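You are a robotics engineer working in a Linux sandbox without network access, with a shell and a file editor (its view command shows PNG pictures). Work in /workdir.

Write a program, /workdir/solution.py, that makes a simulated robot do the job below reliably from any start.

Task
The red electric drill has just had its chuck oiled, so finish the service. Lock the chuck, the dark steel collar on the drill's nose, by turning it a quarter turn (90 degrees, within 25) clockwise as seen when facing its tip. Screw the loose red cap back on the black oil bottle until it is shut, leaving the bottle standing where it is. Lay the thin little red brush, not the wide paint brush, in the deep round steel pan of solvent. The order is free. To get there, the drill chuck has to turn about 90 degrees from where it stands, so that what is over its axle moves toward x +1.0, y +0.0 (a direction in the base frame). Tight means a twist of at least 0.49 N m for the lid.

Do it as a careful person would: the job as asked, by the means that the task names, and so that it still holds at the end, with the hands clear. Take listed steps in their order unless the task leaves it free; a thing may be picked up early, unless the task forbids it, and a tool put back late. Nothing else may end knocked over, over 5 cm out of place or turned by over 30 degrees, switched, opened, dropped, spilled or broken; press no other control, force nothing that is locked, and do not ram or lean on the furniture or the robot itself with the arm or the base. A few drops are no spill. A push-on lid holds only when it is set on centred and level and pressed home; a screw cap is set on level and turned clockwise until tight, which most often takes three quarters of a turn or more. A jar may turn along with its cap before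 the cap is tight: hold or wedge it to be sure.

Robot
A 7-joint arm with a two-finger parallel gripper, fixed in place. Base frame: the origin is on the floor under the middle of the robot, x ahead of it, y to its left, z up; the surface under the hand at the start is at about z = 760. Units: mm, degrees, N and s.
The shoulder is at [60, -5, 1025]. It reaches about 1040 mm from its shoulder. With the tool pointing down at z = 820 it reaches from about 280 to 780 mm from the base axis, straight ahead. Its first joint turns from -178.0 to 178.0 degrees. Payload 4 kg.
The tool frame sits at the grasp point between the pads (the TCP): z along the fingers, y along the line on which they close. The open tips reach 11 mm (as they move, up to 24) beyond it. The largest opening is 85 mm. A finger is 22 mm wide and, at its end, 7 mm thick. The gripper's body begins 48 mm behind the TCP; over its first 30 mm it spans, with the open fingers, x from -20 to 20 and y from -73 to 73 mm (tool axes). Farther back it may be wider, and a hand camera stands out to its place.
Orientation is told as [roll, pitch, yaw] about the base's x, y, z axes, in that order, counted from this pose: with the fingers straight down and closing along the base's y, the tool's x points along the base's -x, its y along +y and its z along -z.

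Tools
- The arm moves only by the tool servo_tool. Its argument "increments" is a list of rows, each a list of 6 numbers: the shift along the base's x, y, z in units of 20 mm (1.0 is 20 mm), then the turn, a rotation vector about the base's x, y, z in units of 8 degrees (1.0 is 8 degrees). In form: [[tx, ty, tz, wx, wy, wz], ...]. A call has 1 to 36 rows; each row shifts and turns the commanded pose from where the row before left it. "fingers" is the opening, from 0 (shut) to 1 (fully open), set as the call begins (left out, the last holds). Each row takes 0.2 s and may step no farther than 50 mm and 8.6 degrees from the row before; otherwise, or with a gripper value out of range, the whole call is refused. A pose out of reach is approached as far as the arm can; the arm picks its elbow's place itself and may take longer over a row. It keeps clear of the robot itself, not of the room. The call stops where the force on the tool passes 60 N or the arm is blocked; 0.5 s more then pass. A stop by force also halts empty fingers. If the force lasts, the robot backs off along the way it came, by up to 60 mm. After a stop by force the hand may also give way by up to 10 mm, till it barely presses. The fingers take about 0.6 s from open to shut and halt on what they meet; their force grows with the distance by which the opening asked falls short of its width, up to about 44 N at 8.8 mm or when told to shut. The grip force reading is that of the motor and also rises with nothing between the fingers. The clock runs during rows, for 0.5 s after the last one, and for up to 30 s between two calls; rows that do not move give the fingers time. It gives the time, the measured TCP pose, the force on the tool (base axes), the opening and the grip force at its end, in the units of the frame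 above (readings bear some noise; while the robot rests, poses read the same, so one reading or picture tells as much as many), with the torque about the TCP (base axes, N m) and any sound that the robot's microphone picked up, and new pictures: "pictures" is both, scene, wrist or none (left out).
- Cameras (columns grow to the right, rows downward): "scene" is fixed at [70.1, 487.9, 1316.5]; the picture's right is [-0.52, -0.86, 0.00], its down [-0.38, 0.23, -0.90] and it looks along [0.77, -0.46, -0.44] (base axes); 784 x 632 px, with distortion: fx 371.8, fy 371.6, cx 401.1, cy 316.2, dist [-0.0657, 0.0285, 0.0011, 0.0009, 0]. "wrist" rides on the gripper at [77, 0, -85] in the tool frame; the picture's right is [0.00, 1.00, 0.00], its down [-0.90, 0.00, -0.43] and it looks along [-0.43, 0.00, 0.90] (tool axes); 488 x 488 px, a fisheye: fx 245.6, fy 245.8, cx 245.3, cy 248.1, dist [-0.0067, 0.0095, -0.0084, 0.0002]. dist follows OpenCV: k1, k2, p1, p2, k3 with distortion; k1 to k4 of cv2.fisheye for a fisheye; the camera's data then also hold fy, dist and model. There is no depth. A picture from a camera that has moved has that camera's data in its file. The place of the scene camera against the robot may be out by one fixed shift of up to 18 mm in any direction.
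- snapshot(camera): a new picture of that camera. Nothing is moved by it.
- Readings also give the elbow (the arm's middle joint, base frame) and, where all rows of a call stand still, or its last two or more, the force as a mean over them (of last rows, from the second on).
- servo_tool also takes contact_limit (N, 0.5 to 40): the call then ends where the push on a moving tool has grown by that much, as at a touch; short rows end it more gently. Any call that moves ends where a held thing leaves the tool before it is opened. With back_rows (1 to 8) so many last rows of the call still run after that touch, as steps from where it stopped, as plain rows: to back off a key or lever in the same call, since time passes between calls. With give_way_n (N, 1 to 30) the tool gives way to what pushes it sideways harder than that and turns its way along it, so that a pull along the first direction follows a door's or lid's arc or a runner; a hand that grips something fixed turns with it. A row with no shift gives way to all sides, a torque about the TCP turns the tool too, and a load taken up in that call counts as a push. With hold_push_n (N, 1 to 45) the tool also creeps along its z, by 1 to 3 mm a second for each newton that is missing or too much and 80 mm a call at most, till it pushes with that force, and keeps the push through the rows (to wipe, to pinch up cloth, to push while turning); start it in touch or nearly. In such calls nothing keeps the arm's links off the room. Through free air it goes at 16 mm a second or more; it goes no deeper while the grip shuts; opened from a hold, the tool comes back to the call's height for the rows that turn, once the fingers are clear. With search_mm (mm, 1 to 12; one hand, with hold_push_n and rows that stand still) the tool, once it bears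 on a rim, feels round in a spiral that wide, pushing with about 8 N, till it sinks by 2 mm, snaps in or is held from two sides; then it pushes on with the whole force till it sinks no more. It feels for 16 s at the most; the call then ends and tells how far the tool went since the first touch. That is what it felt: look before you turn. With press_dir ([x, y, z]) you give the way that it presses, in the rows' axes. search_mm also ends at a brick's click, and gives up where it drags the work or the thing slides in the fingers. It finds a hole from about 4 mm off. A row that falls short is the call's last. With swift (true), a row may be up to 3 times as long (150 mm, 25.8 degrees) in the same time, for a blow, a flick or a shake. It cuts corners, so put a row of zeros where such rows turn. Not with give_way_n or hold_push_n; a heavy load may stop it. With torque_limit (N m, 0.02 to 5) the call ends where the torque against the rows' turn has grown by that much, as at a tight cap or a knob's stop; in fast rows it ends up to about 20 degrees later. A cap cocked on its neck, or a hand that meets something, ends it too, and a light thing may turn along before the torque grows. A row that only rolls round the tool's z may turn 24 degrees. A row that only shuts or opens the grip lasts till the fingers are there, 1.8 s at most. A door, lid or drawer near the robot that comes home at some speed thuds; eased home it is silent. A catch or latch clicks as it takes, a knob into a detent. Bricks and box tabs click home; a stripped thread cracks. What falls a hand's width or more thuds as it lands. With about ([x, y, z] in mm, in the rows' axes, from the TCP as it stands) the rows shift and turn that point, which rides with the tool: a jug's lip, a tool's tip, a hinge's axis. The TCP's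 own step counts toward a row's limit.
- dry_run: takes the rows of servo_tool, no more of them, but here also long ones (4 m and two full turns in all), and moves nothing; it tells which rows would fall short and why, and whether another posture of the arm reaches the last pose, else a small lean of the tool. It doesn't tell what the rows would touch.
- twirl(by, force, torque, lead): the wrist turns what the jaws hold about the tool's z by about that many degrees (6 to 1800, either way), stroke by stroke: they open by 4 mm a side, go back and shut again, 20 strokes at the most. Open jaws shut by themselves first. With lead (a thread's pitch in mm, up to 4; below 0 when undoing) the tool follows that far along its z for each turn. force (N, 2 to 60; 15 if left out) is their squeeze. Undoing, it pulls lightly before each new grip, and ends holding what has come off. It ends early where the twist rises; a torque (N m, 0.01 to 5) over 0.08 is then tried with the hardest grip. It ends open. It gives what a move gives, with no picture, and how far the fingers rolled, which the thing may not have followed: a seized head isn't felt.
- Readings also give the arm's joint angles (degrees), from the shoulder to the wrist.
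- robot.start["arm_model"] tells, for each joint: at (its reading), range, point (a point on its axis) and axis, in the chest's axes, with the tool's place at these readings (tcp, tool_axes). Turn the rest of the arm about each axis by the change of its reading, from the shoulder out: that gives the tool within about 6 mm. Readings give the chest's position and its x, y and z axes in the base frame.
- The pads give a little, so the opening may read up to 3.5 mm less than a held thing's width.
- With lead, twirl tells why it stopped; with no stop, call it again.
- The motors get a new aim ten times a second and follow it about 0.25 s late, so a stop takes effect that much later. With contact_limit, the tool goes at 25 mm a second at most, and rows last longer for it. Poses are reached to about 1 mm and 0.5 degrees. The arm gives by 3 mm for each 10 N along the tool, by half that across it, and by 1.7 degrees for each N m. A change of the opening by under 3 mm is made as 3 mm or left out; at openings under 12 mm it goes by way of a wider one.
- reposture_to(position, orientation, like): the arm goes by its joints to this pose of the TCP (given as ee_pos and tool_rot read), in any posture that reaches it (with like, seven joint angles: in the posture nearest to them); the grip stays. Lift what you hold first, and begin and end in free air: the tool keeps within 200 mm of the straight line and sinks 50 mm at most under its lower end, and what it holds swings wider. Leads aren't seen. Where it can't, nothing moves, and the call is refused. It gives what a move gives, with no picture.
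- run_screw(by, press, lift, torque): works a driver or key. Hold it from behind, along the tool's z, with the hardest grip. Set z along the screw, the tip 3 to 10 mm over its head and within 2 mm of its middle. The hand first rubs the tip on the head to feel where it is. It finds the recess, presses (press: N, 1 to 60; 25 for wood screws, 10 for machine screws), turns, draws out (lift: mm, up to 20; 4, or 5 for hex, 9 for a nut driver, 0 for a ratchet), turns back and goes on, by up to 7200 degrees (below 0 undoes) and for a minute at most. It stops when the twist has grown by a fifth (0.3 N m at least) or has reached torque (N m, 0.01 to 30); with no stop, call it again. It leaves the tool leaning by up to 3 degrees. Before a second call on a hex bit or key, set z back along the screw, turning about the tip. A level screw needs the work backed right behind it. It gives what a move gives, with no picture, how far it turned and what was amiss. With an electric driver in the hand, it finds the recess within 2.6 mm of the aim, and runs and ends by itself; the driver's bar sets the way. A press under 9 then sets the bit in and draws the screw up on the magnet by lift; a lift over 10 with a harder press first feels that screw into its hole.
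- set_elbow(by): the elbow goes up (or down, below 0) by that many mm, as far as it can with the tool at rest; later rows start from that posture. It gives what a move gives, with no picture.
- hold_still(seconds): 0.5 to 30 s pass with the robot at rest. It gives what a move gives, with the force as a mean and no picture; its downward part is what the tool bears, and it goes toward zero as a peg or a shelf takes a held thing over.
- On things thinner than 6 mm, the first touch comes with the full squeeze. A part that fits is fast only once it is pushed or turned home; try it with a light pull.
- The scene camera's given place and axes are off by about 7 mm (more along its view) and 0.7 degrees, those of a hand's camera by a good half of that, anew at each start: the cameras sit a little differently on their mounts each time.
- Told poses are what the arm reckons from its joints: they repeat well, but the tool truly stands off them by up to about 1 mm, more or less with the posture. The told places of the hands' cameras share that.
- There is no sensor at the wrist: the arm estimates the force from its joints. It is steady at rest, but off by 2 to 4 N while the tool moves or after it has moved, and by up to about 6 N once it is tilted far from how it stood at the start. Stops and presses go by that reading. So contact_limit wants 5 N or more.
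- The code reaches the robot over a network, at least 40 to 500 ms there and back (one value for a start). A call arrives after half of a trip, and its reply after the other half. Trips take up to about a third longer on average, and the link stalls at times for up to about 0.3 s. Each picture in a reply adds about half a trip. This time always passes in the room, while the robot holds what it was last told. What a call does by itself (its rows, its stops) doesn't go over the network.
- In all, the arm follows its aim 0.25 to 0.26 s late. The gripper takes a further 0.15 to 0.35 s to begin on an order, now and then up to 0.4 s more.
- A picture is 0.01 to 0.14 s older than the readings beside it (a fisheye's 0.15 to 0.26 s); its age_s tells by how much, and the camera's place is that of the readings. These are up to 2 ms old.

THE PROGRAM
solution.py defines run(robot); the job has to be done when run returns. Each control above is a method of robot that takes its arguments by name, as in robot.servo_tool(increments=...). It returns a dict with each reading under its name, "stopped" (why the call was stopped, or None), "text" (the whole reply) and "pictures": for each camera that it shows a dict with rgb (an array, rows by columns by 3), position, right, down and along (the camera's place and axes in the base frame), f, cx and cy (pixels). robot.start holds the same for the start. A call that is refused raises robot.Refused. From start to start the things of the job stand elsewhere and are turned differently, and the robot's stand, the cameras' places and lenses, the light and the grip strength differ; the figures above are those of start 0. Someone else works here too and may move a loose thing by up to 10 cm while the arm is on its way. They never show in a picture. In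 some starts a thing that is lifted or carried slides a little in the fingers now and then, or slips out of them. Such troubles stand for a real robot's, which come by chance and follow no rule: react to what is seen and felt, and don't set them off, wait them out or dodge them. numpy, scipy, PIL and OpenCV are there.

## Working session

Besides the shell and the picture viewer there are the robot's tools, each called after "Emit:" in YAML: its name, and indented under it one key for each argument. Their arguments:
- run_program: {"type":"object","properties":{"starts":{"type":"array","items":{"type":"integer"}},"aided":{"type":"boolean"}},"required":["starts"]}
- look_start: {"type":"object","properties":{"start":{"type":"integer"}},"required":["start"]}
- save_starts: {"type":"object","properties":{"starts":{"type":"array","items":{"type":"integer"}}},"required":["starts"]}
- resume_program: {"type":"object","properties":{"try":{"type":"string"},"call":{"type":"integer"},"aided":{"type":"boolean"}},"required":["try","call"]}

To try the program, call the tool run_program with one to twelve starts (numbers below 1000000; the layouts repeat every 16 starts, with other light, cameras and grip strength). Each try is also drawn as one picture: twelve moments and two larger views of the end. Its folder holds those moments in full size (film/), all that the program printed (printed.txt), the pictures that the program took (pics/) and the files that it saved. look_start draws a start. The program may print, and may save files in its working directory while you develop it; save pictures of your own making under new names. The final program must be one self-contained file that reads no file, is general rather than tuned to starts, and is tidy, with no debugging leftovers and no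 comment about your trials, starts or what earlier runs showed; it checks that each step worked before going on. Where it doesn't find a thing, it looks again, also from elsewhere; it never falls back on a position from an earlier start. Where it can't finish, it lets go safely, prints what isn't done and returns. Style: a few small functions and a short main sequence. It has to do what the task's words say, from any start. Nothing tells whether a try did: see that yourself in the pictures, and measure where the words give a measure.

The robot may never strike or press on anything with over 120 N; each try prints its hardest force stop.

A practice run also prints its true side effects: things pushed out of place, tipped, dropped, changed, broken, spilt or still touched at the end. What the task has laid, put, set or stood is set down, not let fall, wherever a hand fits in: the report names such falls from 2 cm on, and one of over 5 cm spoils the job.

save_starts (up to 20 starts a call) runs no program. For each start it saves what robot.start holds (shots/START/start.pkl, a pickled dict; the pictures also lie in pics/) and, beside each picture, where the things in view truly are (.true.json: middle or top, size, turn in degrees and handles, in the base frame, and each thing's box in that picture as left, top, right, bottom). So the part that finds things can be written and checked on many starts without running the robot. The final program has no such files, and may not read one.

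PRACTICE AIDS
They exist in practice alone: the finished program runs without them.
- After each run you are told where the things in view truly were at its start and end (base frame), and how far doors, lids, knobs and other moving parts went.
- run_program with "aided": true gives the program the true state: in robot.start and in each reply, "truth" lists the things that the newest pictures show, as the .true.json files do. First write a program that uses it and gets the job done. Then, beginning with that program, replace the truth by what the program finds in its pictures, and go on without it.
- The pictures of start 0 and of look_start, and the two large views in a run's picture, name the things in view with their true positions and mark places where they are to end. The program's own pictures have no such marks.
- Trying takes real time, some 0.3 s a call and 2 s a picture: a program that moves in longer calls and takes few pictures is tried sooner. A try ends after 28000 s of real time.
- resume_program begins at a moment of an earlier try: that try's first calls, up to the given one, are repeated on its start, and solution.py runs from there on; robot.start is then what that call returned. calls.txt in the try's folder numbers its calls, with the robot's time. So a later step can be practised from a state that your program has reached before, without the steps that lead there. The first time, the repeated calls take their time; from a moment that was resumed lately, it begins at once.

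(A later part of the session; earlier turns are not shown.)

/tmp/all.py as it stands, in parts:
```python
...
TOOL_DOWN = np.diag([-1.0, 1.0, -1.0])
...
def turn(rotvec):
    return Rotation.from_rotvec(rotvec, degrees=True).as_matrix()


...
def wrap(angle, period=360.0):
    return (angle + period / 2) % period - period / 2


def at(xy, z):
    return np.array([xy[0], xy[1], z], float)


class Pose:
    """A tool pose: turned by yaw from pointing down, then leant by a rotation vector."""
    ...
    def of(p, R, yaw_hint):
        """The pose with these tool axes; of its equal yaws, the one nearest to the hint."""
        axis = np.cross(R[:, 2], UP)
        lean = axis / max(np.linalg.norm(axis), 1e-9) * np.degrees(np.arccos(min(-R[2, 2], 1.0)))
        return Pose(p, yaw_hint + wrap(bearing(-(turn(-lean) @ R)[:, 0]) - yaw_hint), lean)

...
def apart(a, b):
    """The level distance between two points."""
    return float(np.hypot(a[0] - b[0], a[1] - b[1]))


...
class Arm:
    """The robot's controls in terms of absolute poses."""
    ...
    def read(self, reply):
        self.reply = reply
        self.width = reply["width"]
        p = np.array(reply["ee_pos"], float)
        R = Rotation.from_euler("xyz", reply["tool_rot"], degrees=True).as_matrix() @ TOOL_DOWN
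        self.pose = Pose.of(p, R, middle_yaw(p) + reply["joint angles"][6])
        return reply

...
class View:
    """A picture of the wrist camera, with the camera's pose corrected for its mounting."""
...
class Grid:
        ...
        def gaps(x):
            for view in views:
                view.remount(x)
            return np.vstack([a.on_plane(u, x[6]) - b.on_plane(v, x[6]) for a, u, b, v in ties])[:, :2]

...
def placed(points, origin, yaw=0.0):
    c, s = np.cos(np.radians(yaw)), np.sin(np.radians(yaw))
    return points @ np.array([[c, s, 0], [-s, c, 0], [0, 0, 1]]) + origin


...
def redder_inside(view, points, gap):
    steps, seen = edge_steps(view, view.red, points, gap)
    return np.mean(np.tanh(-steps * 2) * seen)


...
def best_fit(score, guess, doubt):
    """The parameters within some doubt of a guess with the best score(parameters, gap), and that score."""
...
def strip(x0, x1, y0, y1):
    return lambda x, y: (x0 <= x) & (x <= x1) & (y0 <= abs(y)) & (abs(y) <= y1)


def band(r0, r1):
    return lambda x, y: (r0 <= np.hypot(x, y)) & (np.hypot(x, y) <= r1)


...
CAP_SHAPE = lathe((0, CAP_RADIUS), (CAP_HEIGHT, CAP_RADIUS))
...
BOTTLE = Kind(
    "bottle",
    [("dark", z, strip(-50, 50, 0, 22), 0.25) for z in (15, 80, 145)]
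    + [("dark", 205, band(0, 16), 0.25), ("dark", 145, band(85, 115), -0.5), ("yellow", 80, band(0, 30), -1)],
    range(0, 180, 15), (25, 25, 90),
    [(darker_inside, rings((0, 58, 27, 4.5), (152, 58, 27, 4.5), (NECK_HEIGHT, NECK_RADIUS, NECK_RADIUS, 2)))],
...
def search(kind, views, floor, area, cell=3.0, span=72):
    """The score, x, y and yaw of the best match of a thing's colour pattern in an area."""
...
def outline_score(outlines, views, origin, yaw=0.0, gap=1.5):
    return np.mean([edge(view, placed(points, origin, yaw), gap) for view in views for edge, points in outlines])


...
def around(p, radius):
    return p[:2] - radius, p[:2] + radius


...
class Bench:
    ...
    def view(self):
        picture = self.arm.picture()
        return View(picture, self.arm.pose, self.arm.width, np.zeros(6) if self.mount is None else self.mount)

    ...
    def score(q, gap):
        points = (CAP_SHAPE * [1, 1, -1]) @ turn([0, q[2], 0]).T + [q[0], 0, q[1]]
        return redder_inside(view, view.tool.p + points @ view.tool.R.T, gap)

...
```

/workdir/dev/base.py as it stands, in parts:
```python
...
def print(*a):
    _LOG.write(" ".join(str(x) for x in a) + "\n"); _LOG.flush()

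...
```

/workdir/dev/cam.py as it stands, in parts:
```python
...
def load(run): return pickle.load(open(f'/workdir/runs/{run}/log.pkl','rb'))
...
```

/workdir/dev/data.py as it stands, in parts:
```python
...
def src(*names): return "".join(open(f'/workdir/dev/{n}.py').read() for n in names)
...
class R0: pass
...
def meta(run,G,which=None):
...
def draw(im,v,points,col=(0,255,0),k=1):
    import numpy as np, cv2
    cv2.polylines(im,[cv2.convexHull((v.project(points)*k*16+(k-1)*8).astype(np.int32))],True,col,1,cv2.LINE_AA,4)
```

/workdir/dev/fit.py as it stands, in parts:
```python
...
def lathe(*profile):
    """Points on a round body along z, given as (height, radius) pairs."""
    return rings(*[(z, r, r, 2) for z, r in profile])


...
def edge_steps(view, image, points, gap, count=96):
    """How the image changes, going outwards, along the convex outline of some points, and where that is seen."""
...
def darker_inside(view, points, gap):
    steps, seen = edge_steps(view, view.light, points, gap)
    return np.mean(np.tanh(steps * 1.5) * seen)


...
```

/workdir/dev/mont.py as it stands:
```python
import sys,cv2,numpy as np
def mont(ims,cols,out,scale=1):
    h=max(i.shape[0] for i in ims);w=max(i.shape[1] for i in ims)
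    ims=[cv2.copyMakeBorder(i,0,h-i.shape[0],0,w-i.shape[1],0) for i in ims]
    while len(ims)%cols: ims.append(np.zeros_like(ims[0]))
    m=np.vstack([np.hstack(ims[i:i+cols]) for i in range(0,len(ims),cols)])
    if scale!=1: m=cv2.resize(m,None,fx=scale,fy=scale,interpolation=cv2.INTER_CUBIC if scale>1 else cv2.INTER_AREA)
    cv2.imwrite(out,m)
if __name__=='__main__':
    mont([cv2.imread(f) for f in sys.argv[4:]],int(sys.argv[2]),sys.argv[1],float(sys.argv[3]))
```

View /workdir/runs/012_start8/film.png

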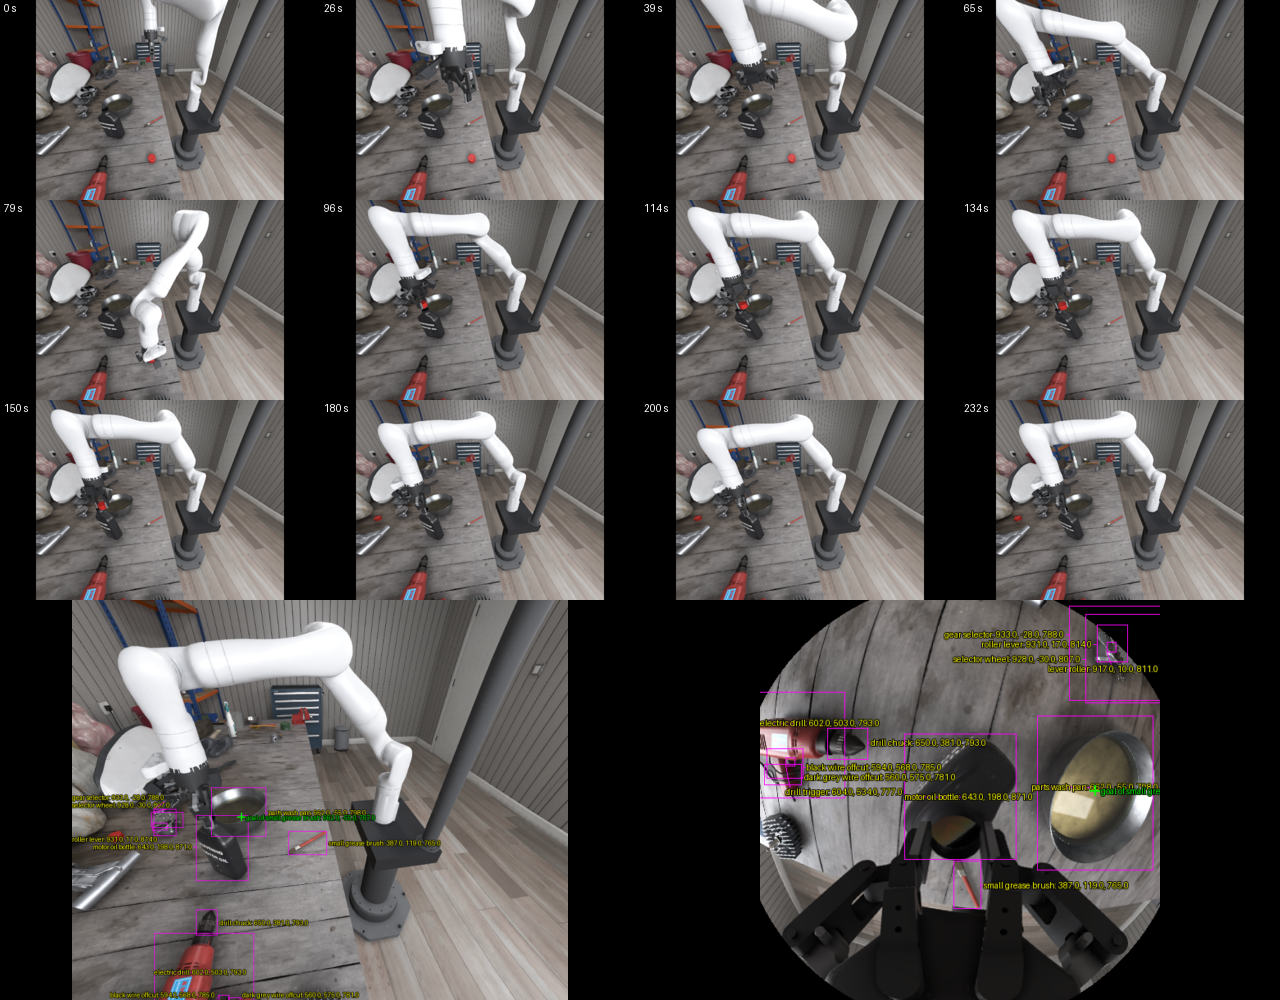

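```bash
cd /workdir && ls runs/012_start8/pics | tail -6; cat > /tmp/v.py <<'E'
import sys,json; sys.path.insert(0,'/workdir/dev')
from data import *
exec(src('head','arm','camera','fit','find'))
ims=[]
def fitcap(v):
    v.free=np.ones_like(v.free)
    def pts(q): return v.tool.p+((CAP_SHAPE * [1, 1, -1]) @ turn([0, q[2], 0]).T + [q[0], 0, q[1]])@v.tool.R.T
    q,s=best_fit(lambda q,g: redder_inside(v,pts(q),g),(0,25.5,0),(8,8,20))
    q2,s2=best_fit(lambda q,g: redder_inside(v,pts([q[0],q[1],0]),g),(0,25.5),(8,8))
    k=4;im=cv2.resize(v.rgb[...,::-1],None,fx=k,fy=k,interpolation=cv2.INTER_CUBIC);draw(im,v,pts([0,25.5,0]),(255,255,0),k);draw(im,v,pts(q),(0,255,0),k)
    print(q.round(1),round(s,2),q2.round(1),round(s2,2));return im[220*k:360*k,190*k:310*k]
for run,idx in (('011_start1',[12,13]),('011_start14',[14,15])):
  for i,v in meta(run,globals(),idx).items(): ims.append(fitcap(v))
import re
for run,f in (('012_start8','057'),('012_start4','060')):
    v0=meta(run,globals(),[0])[0];S=pickle.load(open(f'/workdir/runs/{run}/meta.pkl','rb'))[0]
    J=json.load(open(f'/workdir/runs/{run}/pics/{f}_wrist.json'))
    log=open(f'/workdir/runs/{run}/log.txt').read()
    m=re.search(r'calibrated \[(.*?)\] ([\d.]+)',log); mount=np.array(m.group(1).split(),float);print(mount,m.group(2))
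    m=re.search(r'\[%d\].*? p (\[.*?\]) (\[.*?\])'%int(f),log)
    pose=Pose.of(np.array(eval(m.group(1))),Rotation.from_euler('xyz',eval(m.group(2)),degrees=True).as_matrix()@TOOL_DOWN,0)
    pic=dict(S['pic']);pic.update({k:J[k] for k in ('position','right','down','along')});pic['rgb']=cv2.imread(f'/workdir/runs/{run}/pics/{f}_wrist.png')[...,::-1].copy()
    v=View(pic,pose,39,mount);v.rgb=pic['rgb'];ims.append(fitcap(v))
mont(ims,3,'/tmp/all.png',1)
E
python3 /tmp/v.py
```

```text
039_wrist.json
039_wrist.png
044_wrist.json
044_wrist.png
071_wrist.json
071_wrist.png
[ -1.6  24.9 -26. ] 0.43 [-1.7 30. ] 0.38
[ -1.2  26.6 -20.5] 0.47 [-0.4 29.2] 0.42
[ -3.5  26.8 -18.4] 0.36 [-3.  29.3] 0.34
[ -3.   18.8 -21.9] 0.36 [-2.1 21.4] 0.35Traceback (most recent call last):
  File "/tmp/v.py", line 17, in <module>
    J=json.load(open(f'/workdir/runs/{run}/pics/{f}_wrist.json'))
                ~~~~^^^^^^^^^^^^^^^^^^^^^^^^^^^^^^^^^^^^^^^^^^^^
FileNotFoundError: [Errno 2] No such file or directory: '/workdir/runs/012_start8/pics/057_wrist.json'
```

View /tmp/all.png

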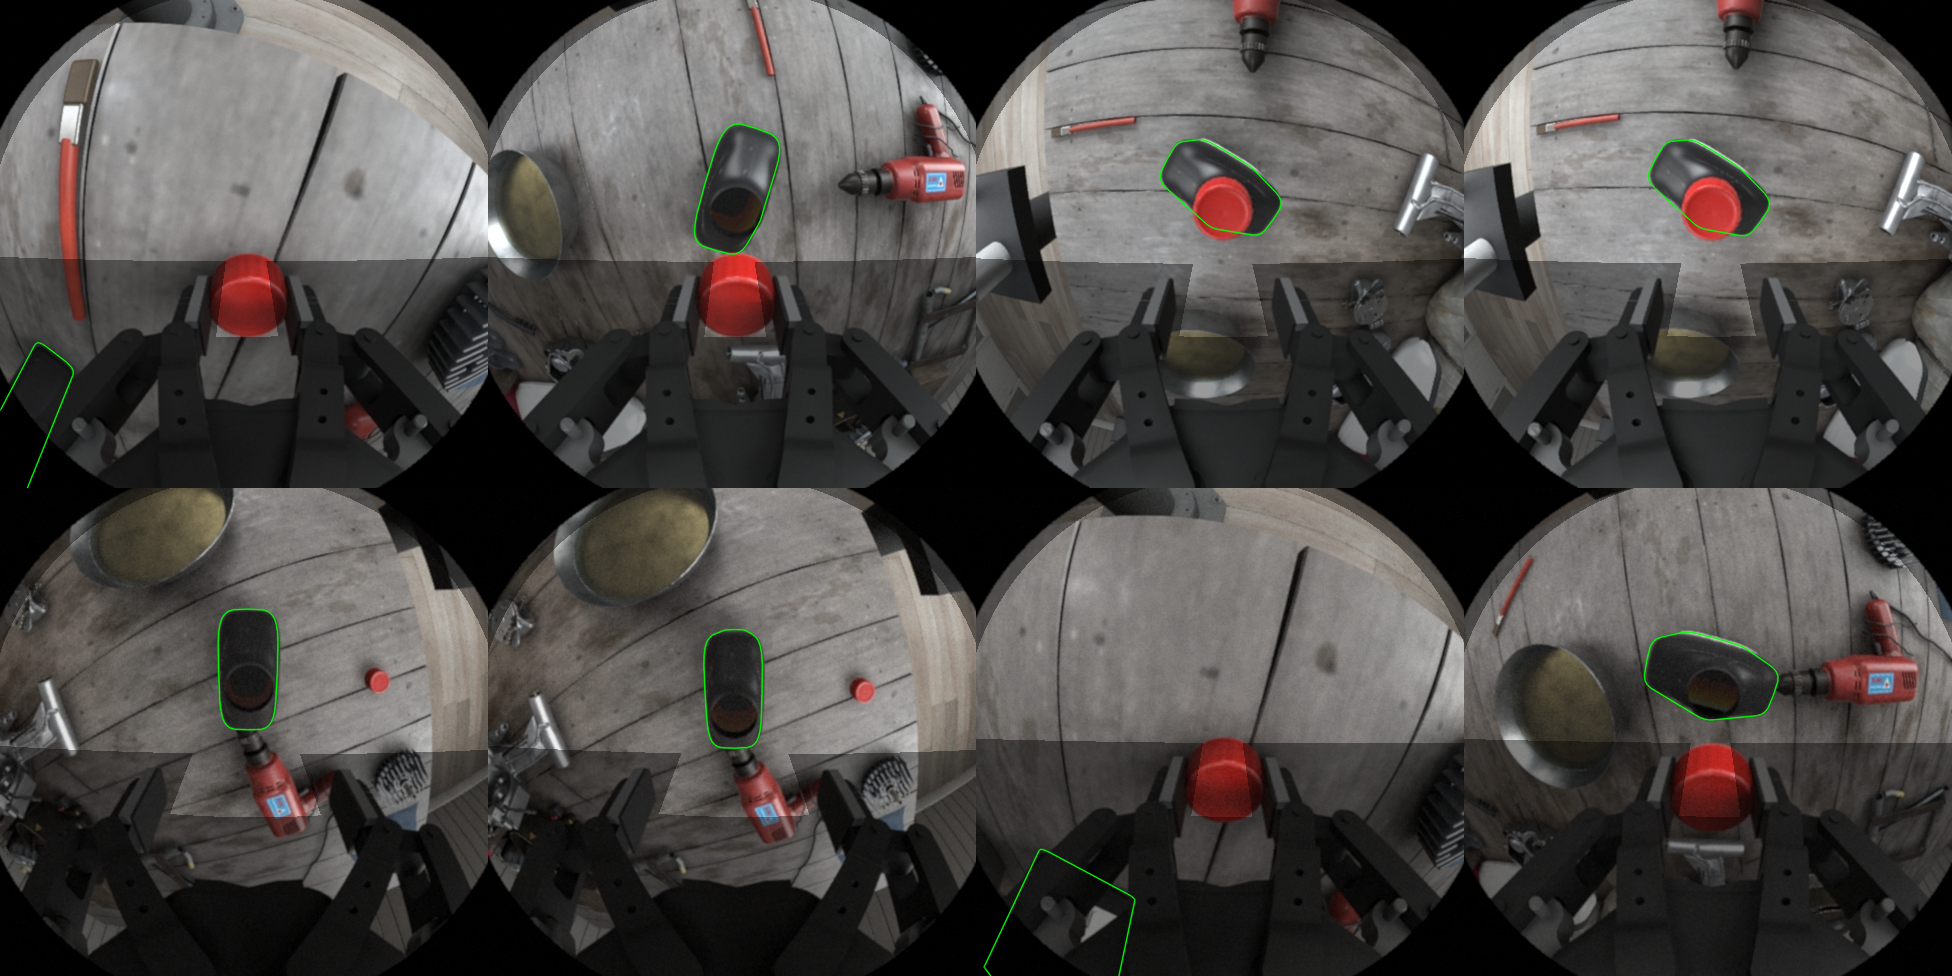

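```bash
cd /workdir && ls runs/012_start4/pics | tail -2; python3 - <<'E'
import re,glob,os
s=open('/tmp/v.py').read()
s=s.replace("    J=json.load","    g=sorted(glob.glob(f'/workdir/runs/{run}/pics/*wrist.json'))[-1][:-5]\n    J=json.load").replace("f'/workdir/runs/{run}/pics/{f}_wrist.json'","g+'.json'").replace("f'/workdir/runs/{run}/pics/{f}_wrist.png'","g+'.png'")
open('/tmp/v.py','w').write(s)
E
python3 /tmp/v.py; grep "pic 1[45] " runs/011_start14/log.txt | head -2; grep "pic 14 " -A3 runs/011_start14/log.txt | head -4|cut -c1-150;  grep "pic 14 " -B1 runs/011_start14/log.txt | head -1
```

```text
075_wrist.json
075_wrist.png
[ -1.6  24.9 -26. ] 0.43 [-1.7 30. ] 0.38
[ -1.2  26.6 -20.5] 0.47 [-0.4 29.2] 0.42
[ -3.5  26.8 -18.4] 0.36 [-3.  29.3] 0.34
[ -3.   18.8 -21.9] 0.36 [-2.1 21.4] 0.35
[ 2.7  4.  -5.6 -0.   0.3 -0.6] 759.9
[-2.5 27.6 -2.6] 0.39 [-2.3 27.6] 0.39
[ 0.5 -1.3 -0.5  0.1 -0.2  0.1] 760.2
[ -1.5  26.7 -17.2] 0.44 [-0.2 27.8] 0.44
  95.0   [57] pic 14 bottle[604, 220, 871]/67.0 lid[421, 331, 771]/-90.0 chuck[650, 331, 793]/-0.0 brush[413, -117, 765]/-49.0 pan[644, -38, 798]/-159.0
 100.0   [60] pic 15 bottle[604, 220, 871]/67.0 lid[634, 215, 1027]/-110.0 chuck[650, 331, 793]/-0.0 brush[413, -117, 765]/-49.0 pan[644, -38, 798]/-159.0
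  95.0   [57] pic 14 bottle[604, 220, 871]/67.0 lid[421, 331, 771]/-90.0 chuck[650, 331, 793]/-0.0 brush[413, -117, 765]/-49.0 pan[644, -38, 798]/-159
  95.0 in hand [ -5.5  31.  -14. ] 0.11
  99.2   [58] 16  p [633.7, 215.6, 1034.4] [0.0, 0.2, -7.8] F [-2.1, -1.2, 0.7] Tz 0.17 w 38.7 g 28.7 j7 146.2  
 100.0   [59] 1  p [633.3, 215.8, 1034.6] [0.0, 0.2, -7.8] F [-2.2, -1.3, 0.8] Tz 0.17 w 38.7 g 29.1 j7 146.2  
  95.0   [56] 1  p [419.9, 331.2, 785.3] [-0.1, -0.1, 12.3] F [-2.1, -1.0, 2.3] Tz 0.19 w 38.7 g 29.7 j7 133.5  
```

View /tmp/all.png

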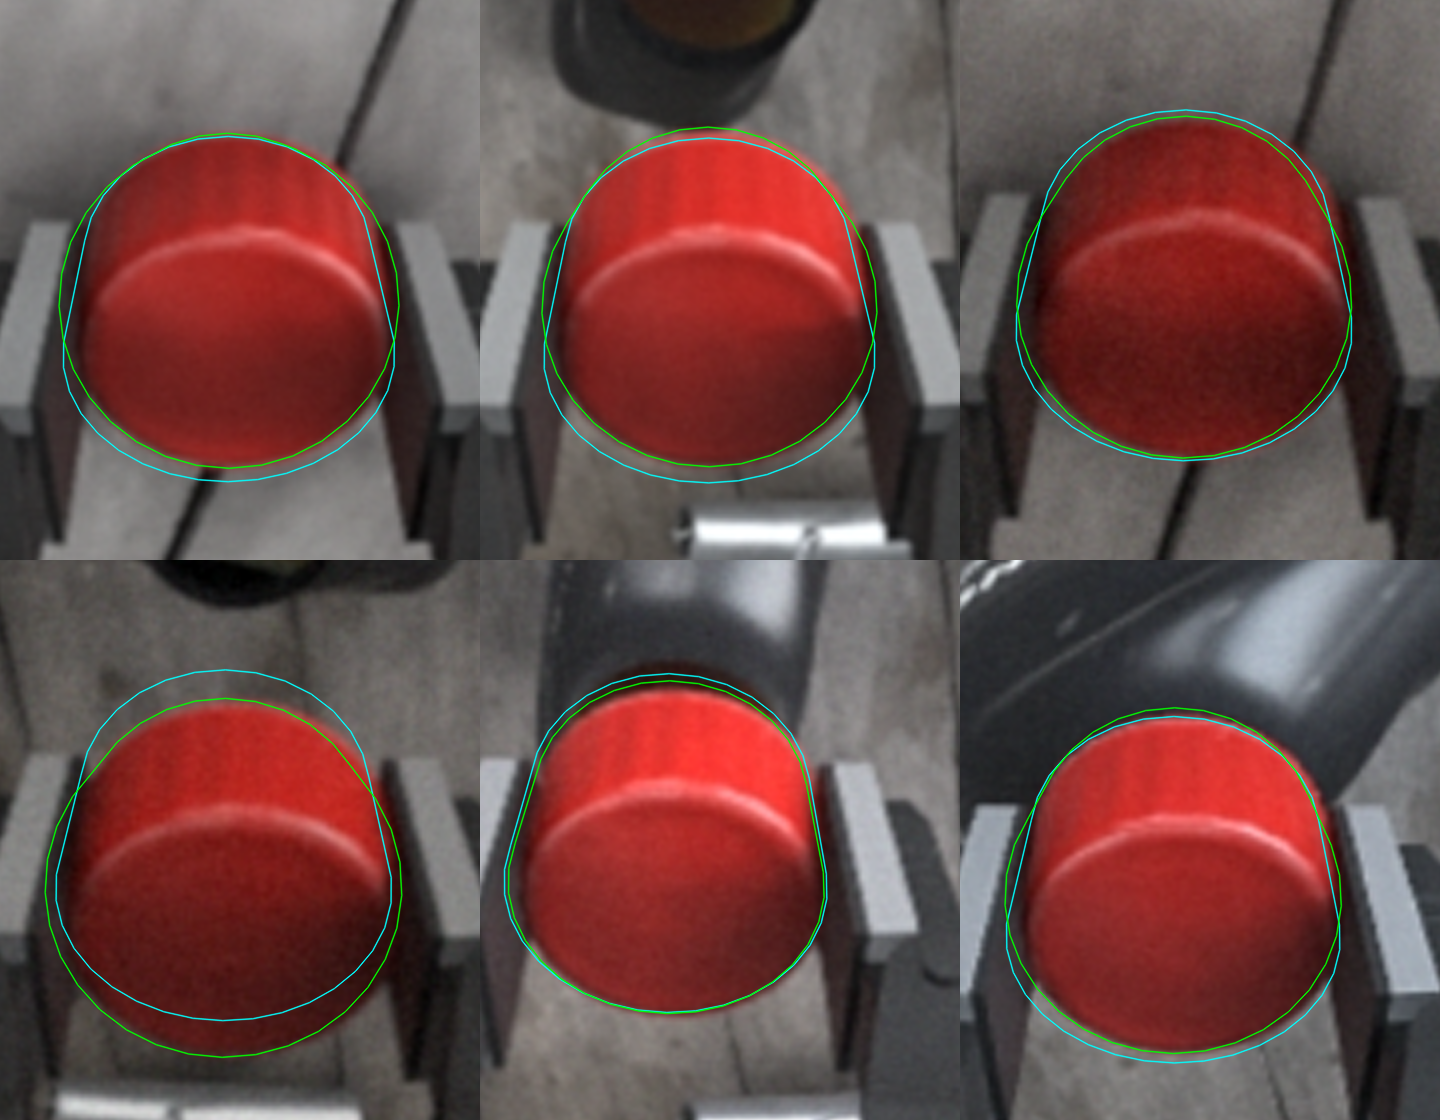

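```bash
cd /workdir && cat > dev/slides.py <<'E'
import sys; sys.path.insert(0,'/workdir/dev')
from data import *
exec(src('head','arm'))
for run in sys.argv[1:]:
  print(run)
  for i,s in enumerate(pickle.load(open(f'/workdir/runs/{run}/meta.pkl','rb'))):
    r=R0();r.start=s['reply'];a=Arm(r)
    for n,w in (('lid',39),('small grease brush',10)):
        t=s['truth'].get(n)
        if t and abs(a.width-w)<3:
            d=(np.array(t['centre'])-a.pose.p)@a.pose.R
            if np.linalg.norm(d)<60: print('  ',i,'t',s['reply']['time_s'],n[-5:],d.round(1),'tilt',t.get('tilt'),'yaw',round(wrap(t['yaw']-a.pose.yaw)),'lean',a.pose.lean.round(0),'z',a.pose.p[2])
E
python3 dev/slides.py 011_start14 011_start1; grep -n "TROUBLE" runs/011_start14/log.txt; grep -n "locate pan 1\|locate brush 1\|brush grip\|stroke\|chuck [0-9]" runs/011_start14/log.txt runs/011_start1/log.txt | grep -v " 6 \["
```

```text
011_start14
   14 t 95.0 lid [-1.  -0.4 14.3] tilt 0 yaw -102 lean [-0. -0.  0.] z 785.3
   15 t 100.0 lid [-0.8 -0.7  7.6] tilt 1 yaw -102 lean [ 0.  0. -0.] z 1034.6
   28 t 188.6 lid [ 0.5 -0.5 14.5] tilt 0 yaw -102 lean [ 0. -0.  0.] z 785.5
   29 t 193.6 lid [-0.  -0.2 14.7] tilt 0 yaw -101 lean [-0. -0.  0.] z 1034.7
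   42 t 282.8 lid [-0.2  0.2 13.9] tilt 0 yaw -102 lean [ 0.  0. -0.] z 784.9
   43 t 287.9 lid [-0.3 -0.6 11.4] tilt 0 yaw -102 lean [ 0. -0.  0.] z 1034.4
   56 t 375.7 lid [-0.3 -0.1 14.7] tilt 0 yaw -101 lean [-0. -0.  0.] z 785.7
   57 t 380.9 lid [-0.9 -0.5  8.5] tilt 0 yaw -102 lean [ 0. -0.  0.] z 1034.5
   69 t 505.2 brush [-1.2 -0.6 20.5] tilt 6 yaw 0 lean [-0. -0.  0.] z 909.5
   78 t 565.4 brush [ 1.4  0.  21.1] tilt 0 yaw -180 lean [ 0.  0. -0.] z 911.1
011_start1
   12 t 98.8 lid [ 0.8  0.2 15.4] tilt 0 yaw -107 lean [ 0. -0.  0.] z 786.4
   13 t 105.1 lid [ 0.5 -0.6 15.6] tilt 1 yaw -106 lean [-0.  0.  0.] z 1033.6
   65 t 703.9 brush [ 1.9 -1.1 20.1] tilt 1 yaw -180 lean [ 0. -0.  0.] z 910.1
77: 100.0 TROUBLE the bottle is not where it was
152: 193.6 TROUBLE the bottle is not where it was
228: 287.9 TROUBLE the bottle is not where it was
304: 380.9 TROUBLE the bottle is not where it was
400: 505.2 TROUBLE the pan is not where it was
runs/011_start14/log.txt:336: 433.9 locate chuck 1 [650.2 331.9  89.3] 0.76 0.33
runs/011_start14/log.txt:340: 437.4 locate chuck 1 [650.1 331.6  89.6] 0.74 0.3
runs/011_start14/log.txt:341: 437.4 stroke 11 -30 30
runs/011_start14/log.txt:352: 452.8 chuck 30.6
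runs/011_start14/log.txt:359: 462.5 chuck 60.7
runs/011_start14/log.txt:369: 474.5 chuck 89.7
runs/011_start14/log.txt:375: 479.6 locate chuck 1 [650.1 331.8  89.8] 0.74 0.3
runs/011_start14/log.txt:379: 486.0 locate pan 1 [644.4 -37.7  -1.5] 0.29 0.37
runs/011_start14/log.txt:380: 486.0 locate brush 1 [682.3 -67.6 133.8] 0.0 0.01
runs/011_start14/log.txt:385: 491.2 locate brush 1 [ 399.9 -100.7  130.6] 0.75 0.5
runs/011_start14/log.txt:386: 491.2 brush grip [ 412.9 -115.9  782.8] 311 55
runs/011_start14/log.txt:399: 505.2 locate pan 1 [ 6.44e+02 -3.71e+01  4.00e-01] 0.15 0.35
runs/011_start14/log.txt:431: 550.3 locate pan 1 [643.6 -39.   -0.8] 0.32 0.41
runs/011_start14/log.txt:432: 550.3 locate brush 1 [633.5 -82.4 122.2] 0.0 0.01
runs/011_start14/log.txt:437: 555.3 locate brush 1 [ 399.6 -100.5  130.9] 0.74 0.45
runs/011_start14/log.txt:438: 555.3 brush grip [ 412.7 -115.6  782.8] 311 54
runs/011_start14/log.txt:446: 565.4 locate pan 1 [ 6.441e+02 -3.920e+01 -2.000e-01] 0.4 0.39
runs/011_start14/log.txt:455: 576.0 locate pan 1 [644.3 -39.   -0. ] 0.74 0.41
runs/011_start14/log.txt:456: 576.0 locate brush 1 [631.7 -18.2 116.2] 0.67 0.37
runs/011_start1/log.txt:424: 620.0 locate chuck 1 [649.9 384.2  89.6] 0.72 0.33
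runs/011_start1/log.txt:425: 620.0 stroke 0 -30 30
runs/011_start1/log.txt:436: 638.3 chuck 30.5
runs/011_start1/log.txt:446: 651.5 chuck 61.1
runs/011_start1/log.txt:456: 664.0 chuck 90.5
runs/011_start1/log.txt:462: 670.2 locate chuck 1 [649.1 382.9  89.3] 0.73 0.33
runs/011_start1/log.txt:466: 678.5 locate pan 1 [ 587.5 -174.6   -0.6] 0.43 0.45
runs/011_start1/log.txt:467: 678.5 locate brush 1 [ 538.9 -225.5  167.9] 0.0 0.01
runs/011_start1/log.txt:472: 687.7 locate brush 1 [423.8 275.    1.9] 0.74 0.42
runs/011_start1/log.txt:473: 687.7 brush grip [403.9 274.4 782.7] 182 125
runs/011_start1/log.txt:482: 703.9 locate pan 1 [ 586.9 -174.3    0.9] 0.4 0.41
runs/011_start1/log.txt:491: 716.8 locate pan 1 [ 587.  -174.3   -1.4] 0.71 0.43
runs/011_start1/log.txt:492: 716.8 locate brush 1 [ 601.2 -190.1  131.5] 0.75 0.41
```

```bash
cd /workdir && cat > /tmp/v.py <<'E'
import sys; sys.path.insert(0,'/workdir/dev')
from data import *
exec(src('head','arm','camera','fit','find'))
def LOG(*a): pass
D=[]
for d in pickle.load(open('/tmp/bott.pkl','rb')):
    v=View.__new__(View);v.__dict__=d;D.append(v)
def mk(gaps,**kw):
    def best_fit(score, guess, doubt):
        guess, doubt = np.array(guess, float), np.array(doubt, float)
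        x = differential_evolution(lambda y: -score(y, gaps[0]), list(zip(guess - doubt, guess + doubt)), seed=0, polish=False,**kw).x
        for g in gaps[1:]:
            r = minimize(lambda y: -score(y, g), x, method="Nelder-Mead", options=dict(initial_simplex=np.vstack([x, x + np.eye(len(x))*g/1.5]), xatol=0.05, fatol=1e-4));x=r.x
        return x, -r.fun
    return best_fit
P0=BOTTLE.pattern
P1=[("dark", z, strip(-52, 52, 0, 24), w) for z,w in ((15,0.15),(80,0.25),(145,0.6))]+[("dark",145,strip(-75,75,40,60),-0.3),("dark",145,strip(70,90,0,40),-0.15),("dark",145,strip(-90,-70,0,40),-0.15),("yellow", 80, band(0, 30), -0.5)]
rng=np.random.default_rng(0)
V={'a':(P0,(25,25,90),mk((4,1.5),popsize=12,maxiter=25,tol=0.02)),
   'b':(P1,(25,25,90),mk((4,1.5),popsize=12,maxiter=25,tol=0.02)),
   'c':(P0,(50,50,90),mk((8,3,1.5),popsize=15,maxiter=30,tol=0.02,strategy='rand1bin')),
   'd':(P1,(25,25,90),mk((8,3,1.5),popsize=15,maxiter=30,tol=0.02,strategy='rand1bin'))}
for k in sys.argv[1:]:
    pat,doubt,bf=V[k];kind=BOTTLE._replace(pattern=pat);E=[];G=[];S=[];t0=time.time()
    for v in D:
        t=v.truth['motor oil bottle'];c=np.array(t['centre'])
        m,*g=search(kind,[v],v.floor,around(c+rng.uniform(-1,1,3),130))
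        q,s=bf(lambda q,gap: outline_score(kind.outlines,[v],at(q,v.floor),q[2],gap),g,doubt)
        E.append([apart(q,c),abs(wrap(q[2]-t['yaw'],180))]);G.append([apart(g,c),abs(wrap(g[2]-t['yaw'],180)),m]);S.append(s)
    E,G=np.array(E),np.array(G)
    print(k,'coarse',np.percentile(G[:,0],[50,90,100]).round(),np.percentile(G[:,1],[50,90,100]).round(),'m',G[:,2].min().round(2),'fine',np.percentile(E[:,0],[50,90,100]).round(1),np.percentile(E[:,1],[50,90,100]).round(1),'bad',(E[:,0]>4).sum(),'s',np.min(S).round(2),'%.1fs'%((time.time()-t0)/len(D)))
E
python3 /tmp/v.py a c > /tmp/o1 & python3 /tmp/v.py b d > /tmp/o2; wait; cat /tmp/o1 /tmp/o2
```

```text
a coarse [  9.  33. 128.] [12. 38. 45.] m 0.3 fine [  1.4  35.3 111.2] [ 0.6  5.4 82.9] bad 28 s 0.09 0.4s
c coarse [  9.  33. 128.] [13. 38. 45.] m 0.3 fine [  1.3   9.3 151.8] [ 0.5  3.1 33.5] bad 17 s 0.1 0.5s
b coarse [ 15.  36. 129.] [15. 43. 86.] m 0.2 fine [  1.4  30.  151.9] [ 0.6  7.3 86.1] bad 23 s 0.08 0.4s
d coarse [ 15.  37. 129.] [15. 44. 86.] m 0.2 fine [  1.4  16.8 152.1] [ 0.6  5.5 77.6] bad 23 s 0.07 0.5s
```

```bash
cd /workdir && cat >> /tmp/v.py <<'E'
pat,doubt,bf=V['c'];kind=BOTTLE;ims=[]
for i,v in enumerate(D):
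    t=v.truth['motor oil bottle'];c=np.array(t['centre'])
    m,*g=search(kind,[v],v.floor,around(c,130))
    q,s=bf(lambda q,gap: outline_score(kind.outlines,[v],at(q,v.floor),q[2],gap),g,doubt)
    if apart(q,c)>4:
        im=v.rgb[...,::-1].copy();P=kind.outlines[0][1]
        draw(im,v,placed(P,at(c,760),t['yaw']));draw(im,v,placed(P,at(q,760),q[2]),(0,0,255));draw(im,v,placed(P,at(g,760),g[2]),(255,0,0))
        im=im[40:340,90:400].copy();cv2.putText(im,"%d %.2f true %.2f"%(i,s,outline_score(kind.outlines,[v],at(c,760),t['yaw'])),(5,15),0,0.5,(0,255,255),1);ims.append(im)
mont(ims[:18],6,'/tmp/all.png')
E
python3 /tmp/v.py
```

```text
(no output)
```

View /tmp/all.png

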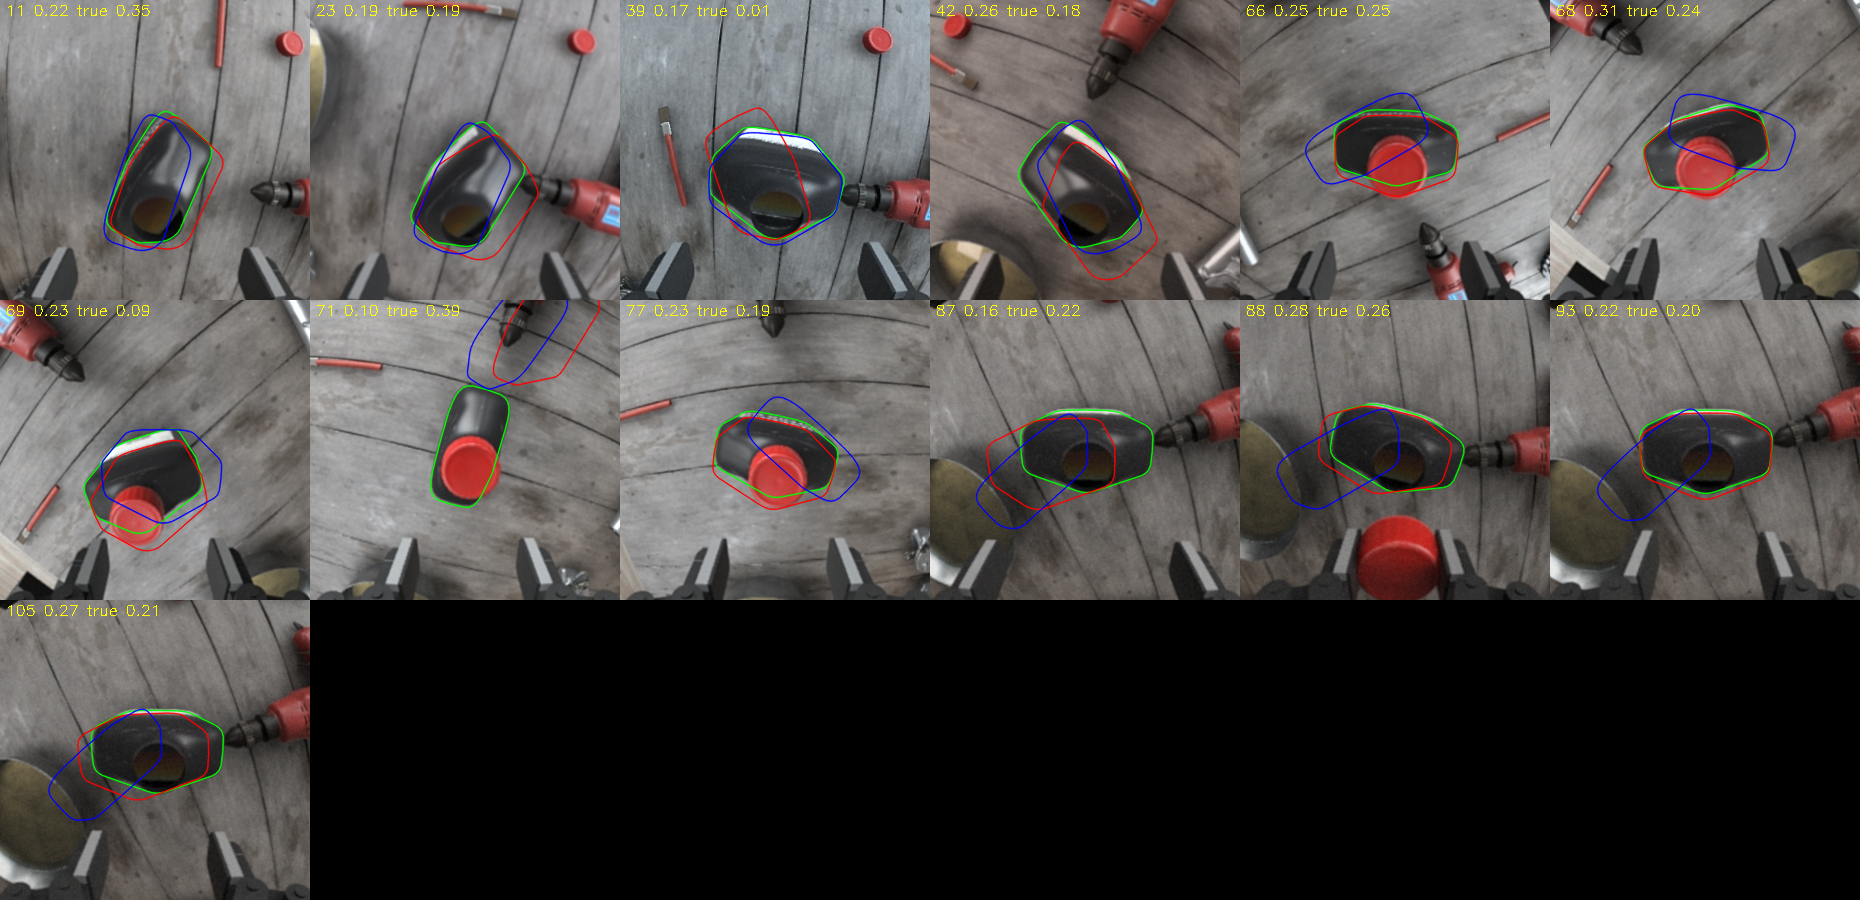

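```bash
cd /workdir && python3 - <<'E'
s=open('dev/fit.py').read()
s=s.replace('''    steps, seen = edge_steps(view, view.light, points, gap)
    return np.mean(np.tanh(steps * 1.5) * seen)
''','''    """Edges of the other sign count half, since a dark thing may carry a light label."""
    steps, seen = edge_steps(view, view.dull, points, gap)
    return np.mean(np.tanh(1.5 * np.maximum(steps, -0.5 * steps)) * seen)
''')
open('/tmp/fit2.py','w').write(s)
E
cat > /tmp/v.py <<'E'
import sys; sys.path.insert(0,'/workdir/dev')
from data import *
exec(src('head','arm','camera','fit','find'))
def LOG(*a): pass
D=[]
for d in pickle.load(open('/tmp/bott.pkl','rb')):
    v=View.__new__(View);v.__dict__=d;D.append(v);v.dull=v.light-1.5*np.maximum(v.red-0.1,0)
def mk(k,img):
    def f(view, points, gap):
        steps, seen = edge_steps(view, getattr(view,img), points, gap)
        return np.mean(np.tanh(1.5 * np.maximum(steps, k * steps)) * seen)
    return f
P=BOTTLE.outlines[0][1]
for k,img in eval(sys.argv[1]):
    O=[(mk(k,img),P)];E=[];Y=[]
    for v in D:
        t=v.truth['motor oil bottle'];c=np.array(t['centre'])
        q,s=best_fit(lambda q,gap: outline_score(O,[v],at(q,v.floor),q[2],gap),[c[0]+5,c[1]-6,t['yaw']+20],(20,20,90))
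        E.append([apart(q,c),abs(wrap(q[2]-t['yaw'],180)),s])
        ys=np.arange(-60,60,1.5);Y.append(abs(ys[np.argmax([outline_score(O,[v],at(c,v.floor),t['yaw']+y,3) for y in ys])]))
    E=np.array(E)
    print(k,img,'fine',np.percentile(E[:,0],[50,90,100]).round(1),np.percentile(E[:,1],[50,90,100]).round(1),'bad',(E[:,0]>4).sum(),'s',np.percentile(E[:,2],[0,10,50]).round(2),'yaw only',np.percentile(Y,[50,90,100]))
E
python3 /tmp/v.py "[(1,'light'),(0,'light'),(-0.5,'light'),(-1,'light')]" > /tmp/o1 & python3 /tmp/v.py "[(1,'dull'),(0,'dull'),(-0.5,'dull'),(-1,'dull')]" > /tmp/o2; wait; cat /tmp/o1 /tmp/o2
cat > /tmp/w.py <<'E'
import sys; sys.path.insert(0,'/workdir/dev')
from data import *
exec(src('head','arm','camera','fit','find'))
def fitcap(v,shape,lin):
    r,g,b=cv2.split(v.colour);im=(r-np.maximum(g,b)) if lin else v.red
    im=im/np.percentile(im[250:340,215:280],70)
    def pts(q): return v.tool.p+((shape * [1, 1, -1]) + [q[0], q[2], q[1]])@v.tool.R.T
    q,s=best_fit(lambda q,g: -np.mean(np.tanh(2*edge_steps(v,im,pts(q),g)[0])),(0,25.5,0),(8,12,2));return q,s
for shape in (lathe((0,19.75),(22,19.75)),lathe((0,19.6),(20,19.6),(22,17.8)),lathe((0,19.6),(20,19),(22,17.5))):
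 for lin in (0,1):
  out=''
  for run,idx in (('011_start1',[12,13]),('011_start14',[14,15]),('011_start14',[28,29]),('011_start14',[42,43]),('011_start14',[56,57])):
    V=meta(run,globals(),idx);(a,s),(b,s2)=[fitcap(V[i],shape,lin) for i in idx]
    tr=[(np.array(V[i].truth['lid']['centre'])-V[i].tool.p)@V[i].tool.R for i in idx]
    out+=" | ref %4.1f %4.1f d %4.1f %4.1f (%.1f) s%.2f"%(*a[:2],*(b-a)[:2],(tr[1]-tr[0])[2],s2)
  print(out)
E
python3 /tmp/w.py
```

```text
1 light fine [ 1.3  2.7 17.6] [ 0.4  2.7 51. ] bad 10 s [0.17 0.26 0.41] yaw only [ 1.5  3.  25.5]
0 light fine [1.2 1.9 2.7] [0.4 1.7 3. ] bad 0 s [0.27 0.33 0.44] yaw only [1.5 3.  6. ]
-0.5 light fine [1.2 2.  2.6] [0.4 1.5 2.8] bad 0 s [0.32 0.37 0.46] yaw only [1.5 3.  3. ]
-1 light fine [1.1 2.  2.6] [0.3 1.4 2. ] bad 0 s [0.33 0.39 0.48] yaw only [1.5 3.  3. ]
1 dull fine [ 1.3  3.9 17.5] [ 0.5  2.5 51.1] bad 11 s [0.17 0.28 0.42] yaw only [ 1.5  3.  25.5]
0 dull fine [1.3 2.  8.5] [ 0.5  1.9 10.4] bad 6 s [0.27 0.33 0.45] yaw only [1.5 3.  6. ]
-0.5 dull fine [1.3 2.  8.5] [0.4 1.6 9.7] bad 3 s [0.28 0.37 0.46] yaw only [1.5 3.  3. ]
-1 dull fine [1.3 2.1 8.6] [0.3 1.5 9.3] bad 1 s [0.33 0.4  0.48] yaw only [1.5 3.  3. ]
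 | ref -1.0 29.3 d  0.7 -0.1 (0.2) s0.65 | ref -2.1 28.4 d  0.3 -6.9 (-6.7) s0.61 | ref -0.9 28.3 d -0.1  0.2 (0.2) s0.65 | ref -2.1 28.1 d  0.5 -2.4 (-2.5) s0.64 | ref -2.1 28.7 d  0.4 -6.1 (-6.2) s0.63
 | ref -1.9 30.3 d  0.4  0.1 (0.2) s0.59 | ref -2.8 29.3 d  0.1 -7.0 (-6.7) s0.57 | ref -1.6 29.1 d -0.2  0.3 (0.2) s0.59 | ref -2.8 28.9 d  0.2 -2.1 (-2.5) s0.58 | ref -2.9 29.5 d  0.3 -6.1 (-6.2) s0.58
 | ref  0.8 25.7 d  0.7 -0.1 (0.2) s0.66 | ref -0.4 25.0 d  0.5 -7.2 (-6.7) s0.63 | ref  0.9 24.6 d -0.1  0.1 (0.2) s0.66 | ref -0.5 24.7 d  0.6 -2.6 (-2.5) s0.65 | ref -0.5 25.1 d  0.7 -6.1 (-6.2) s0.64
 | ref -0.1 26.7 d  0.3  0.2 (0.2) s0.59 | ref -1.2 25.7 d  0.1 -6.8 (-6.7) s0.57 | ref  0.1 25.5 d -0.4  0.5 (0.2) s0.59 | ref -1.1 25.3 d  0.1 -2.1 (-2.5) s0.58 | ref -1.2 25.9 d  0.3 -5.9 (-6.2) s0.58
 | ref  1.6 24.2 d  0.6  0.1 (0.2) s0.67 | ref  0.5 23.3 d  0.3 -6.8 (-6.7) s0.64 | ref  1.8 23.0 d -0.3  0.4 (0.2) s0.67 | ref  0.5 23.0 d  0.4 -2.1 (-2.5) s0.65 | ref  0.5 23.4 d  0.4 -5.8 (-6.2) s0.65
 | ref  0.6 25.5 d  0.2  0.3 (0.2) s0.60 | ref -0.5 24.5 d -0.0 -6.6 (-6.7) s0.57 | ref  0.6 24.4 d -0.4  0.4 (0.2) s0.60 | ref -0.5 24.2 d  0.1 -1.9 (-2.5) s0.59 | ref -0.6 24.8 d  0.3 -5.8 (-6.2) s0.59
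```

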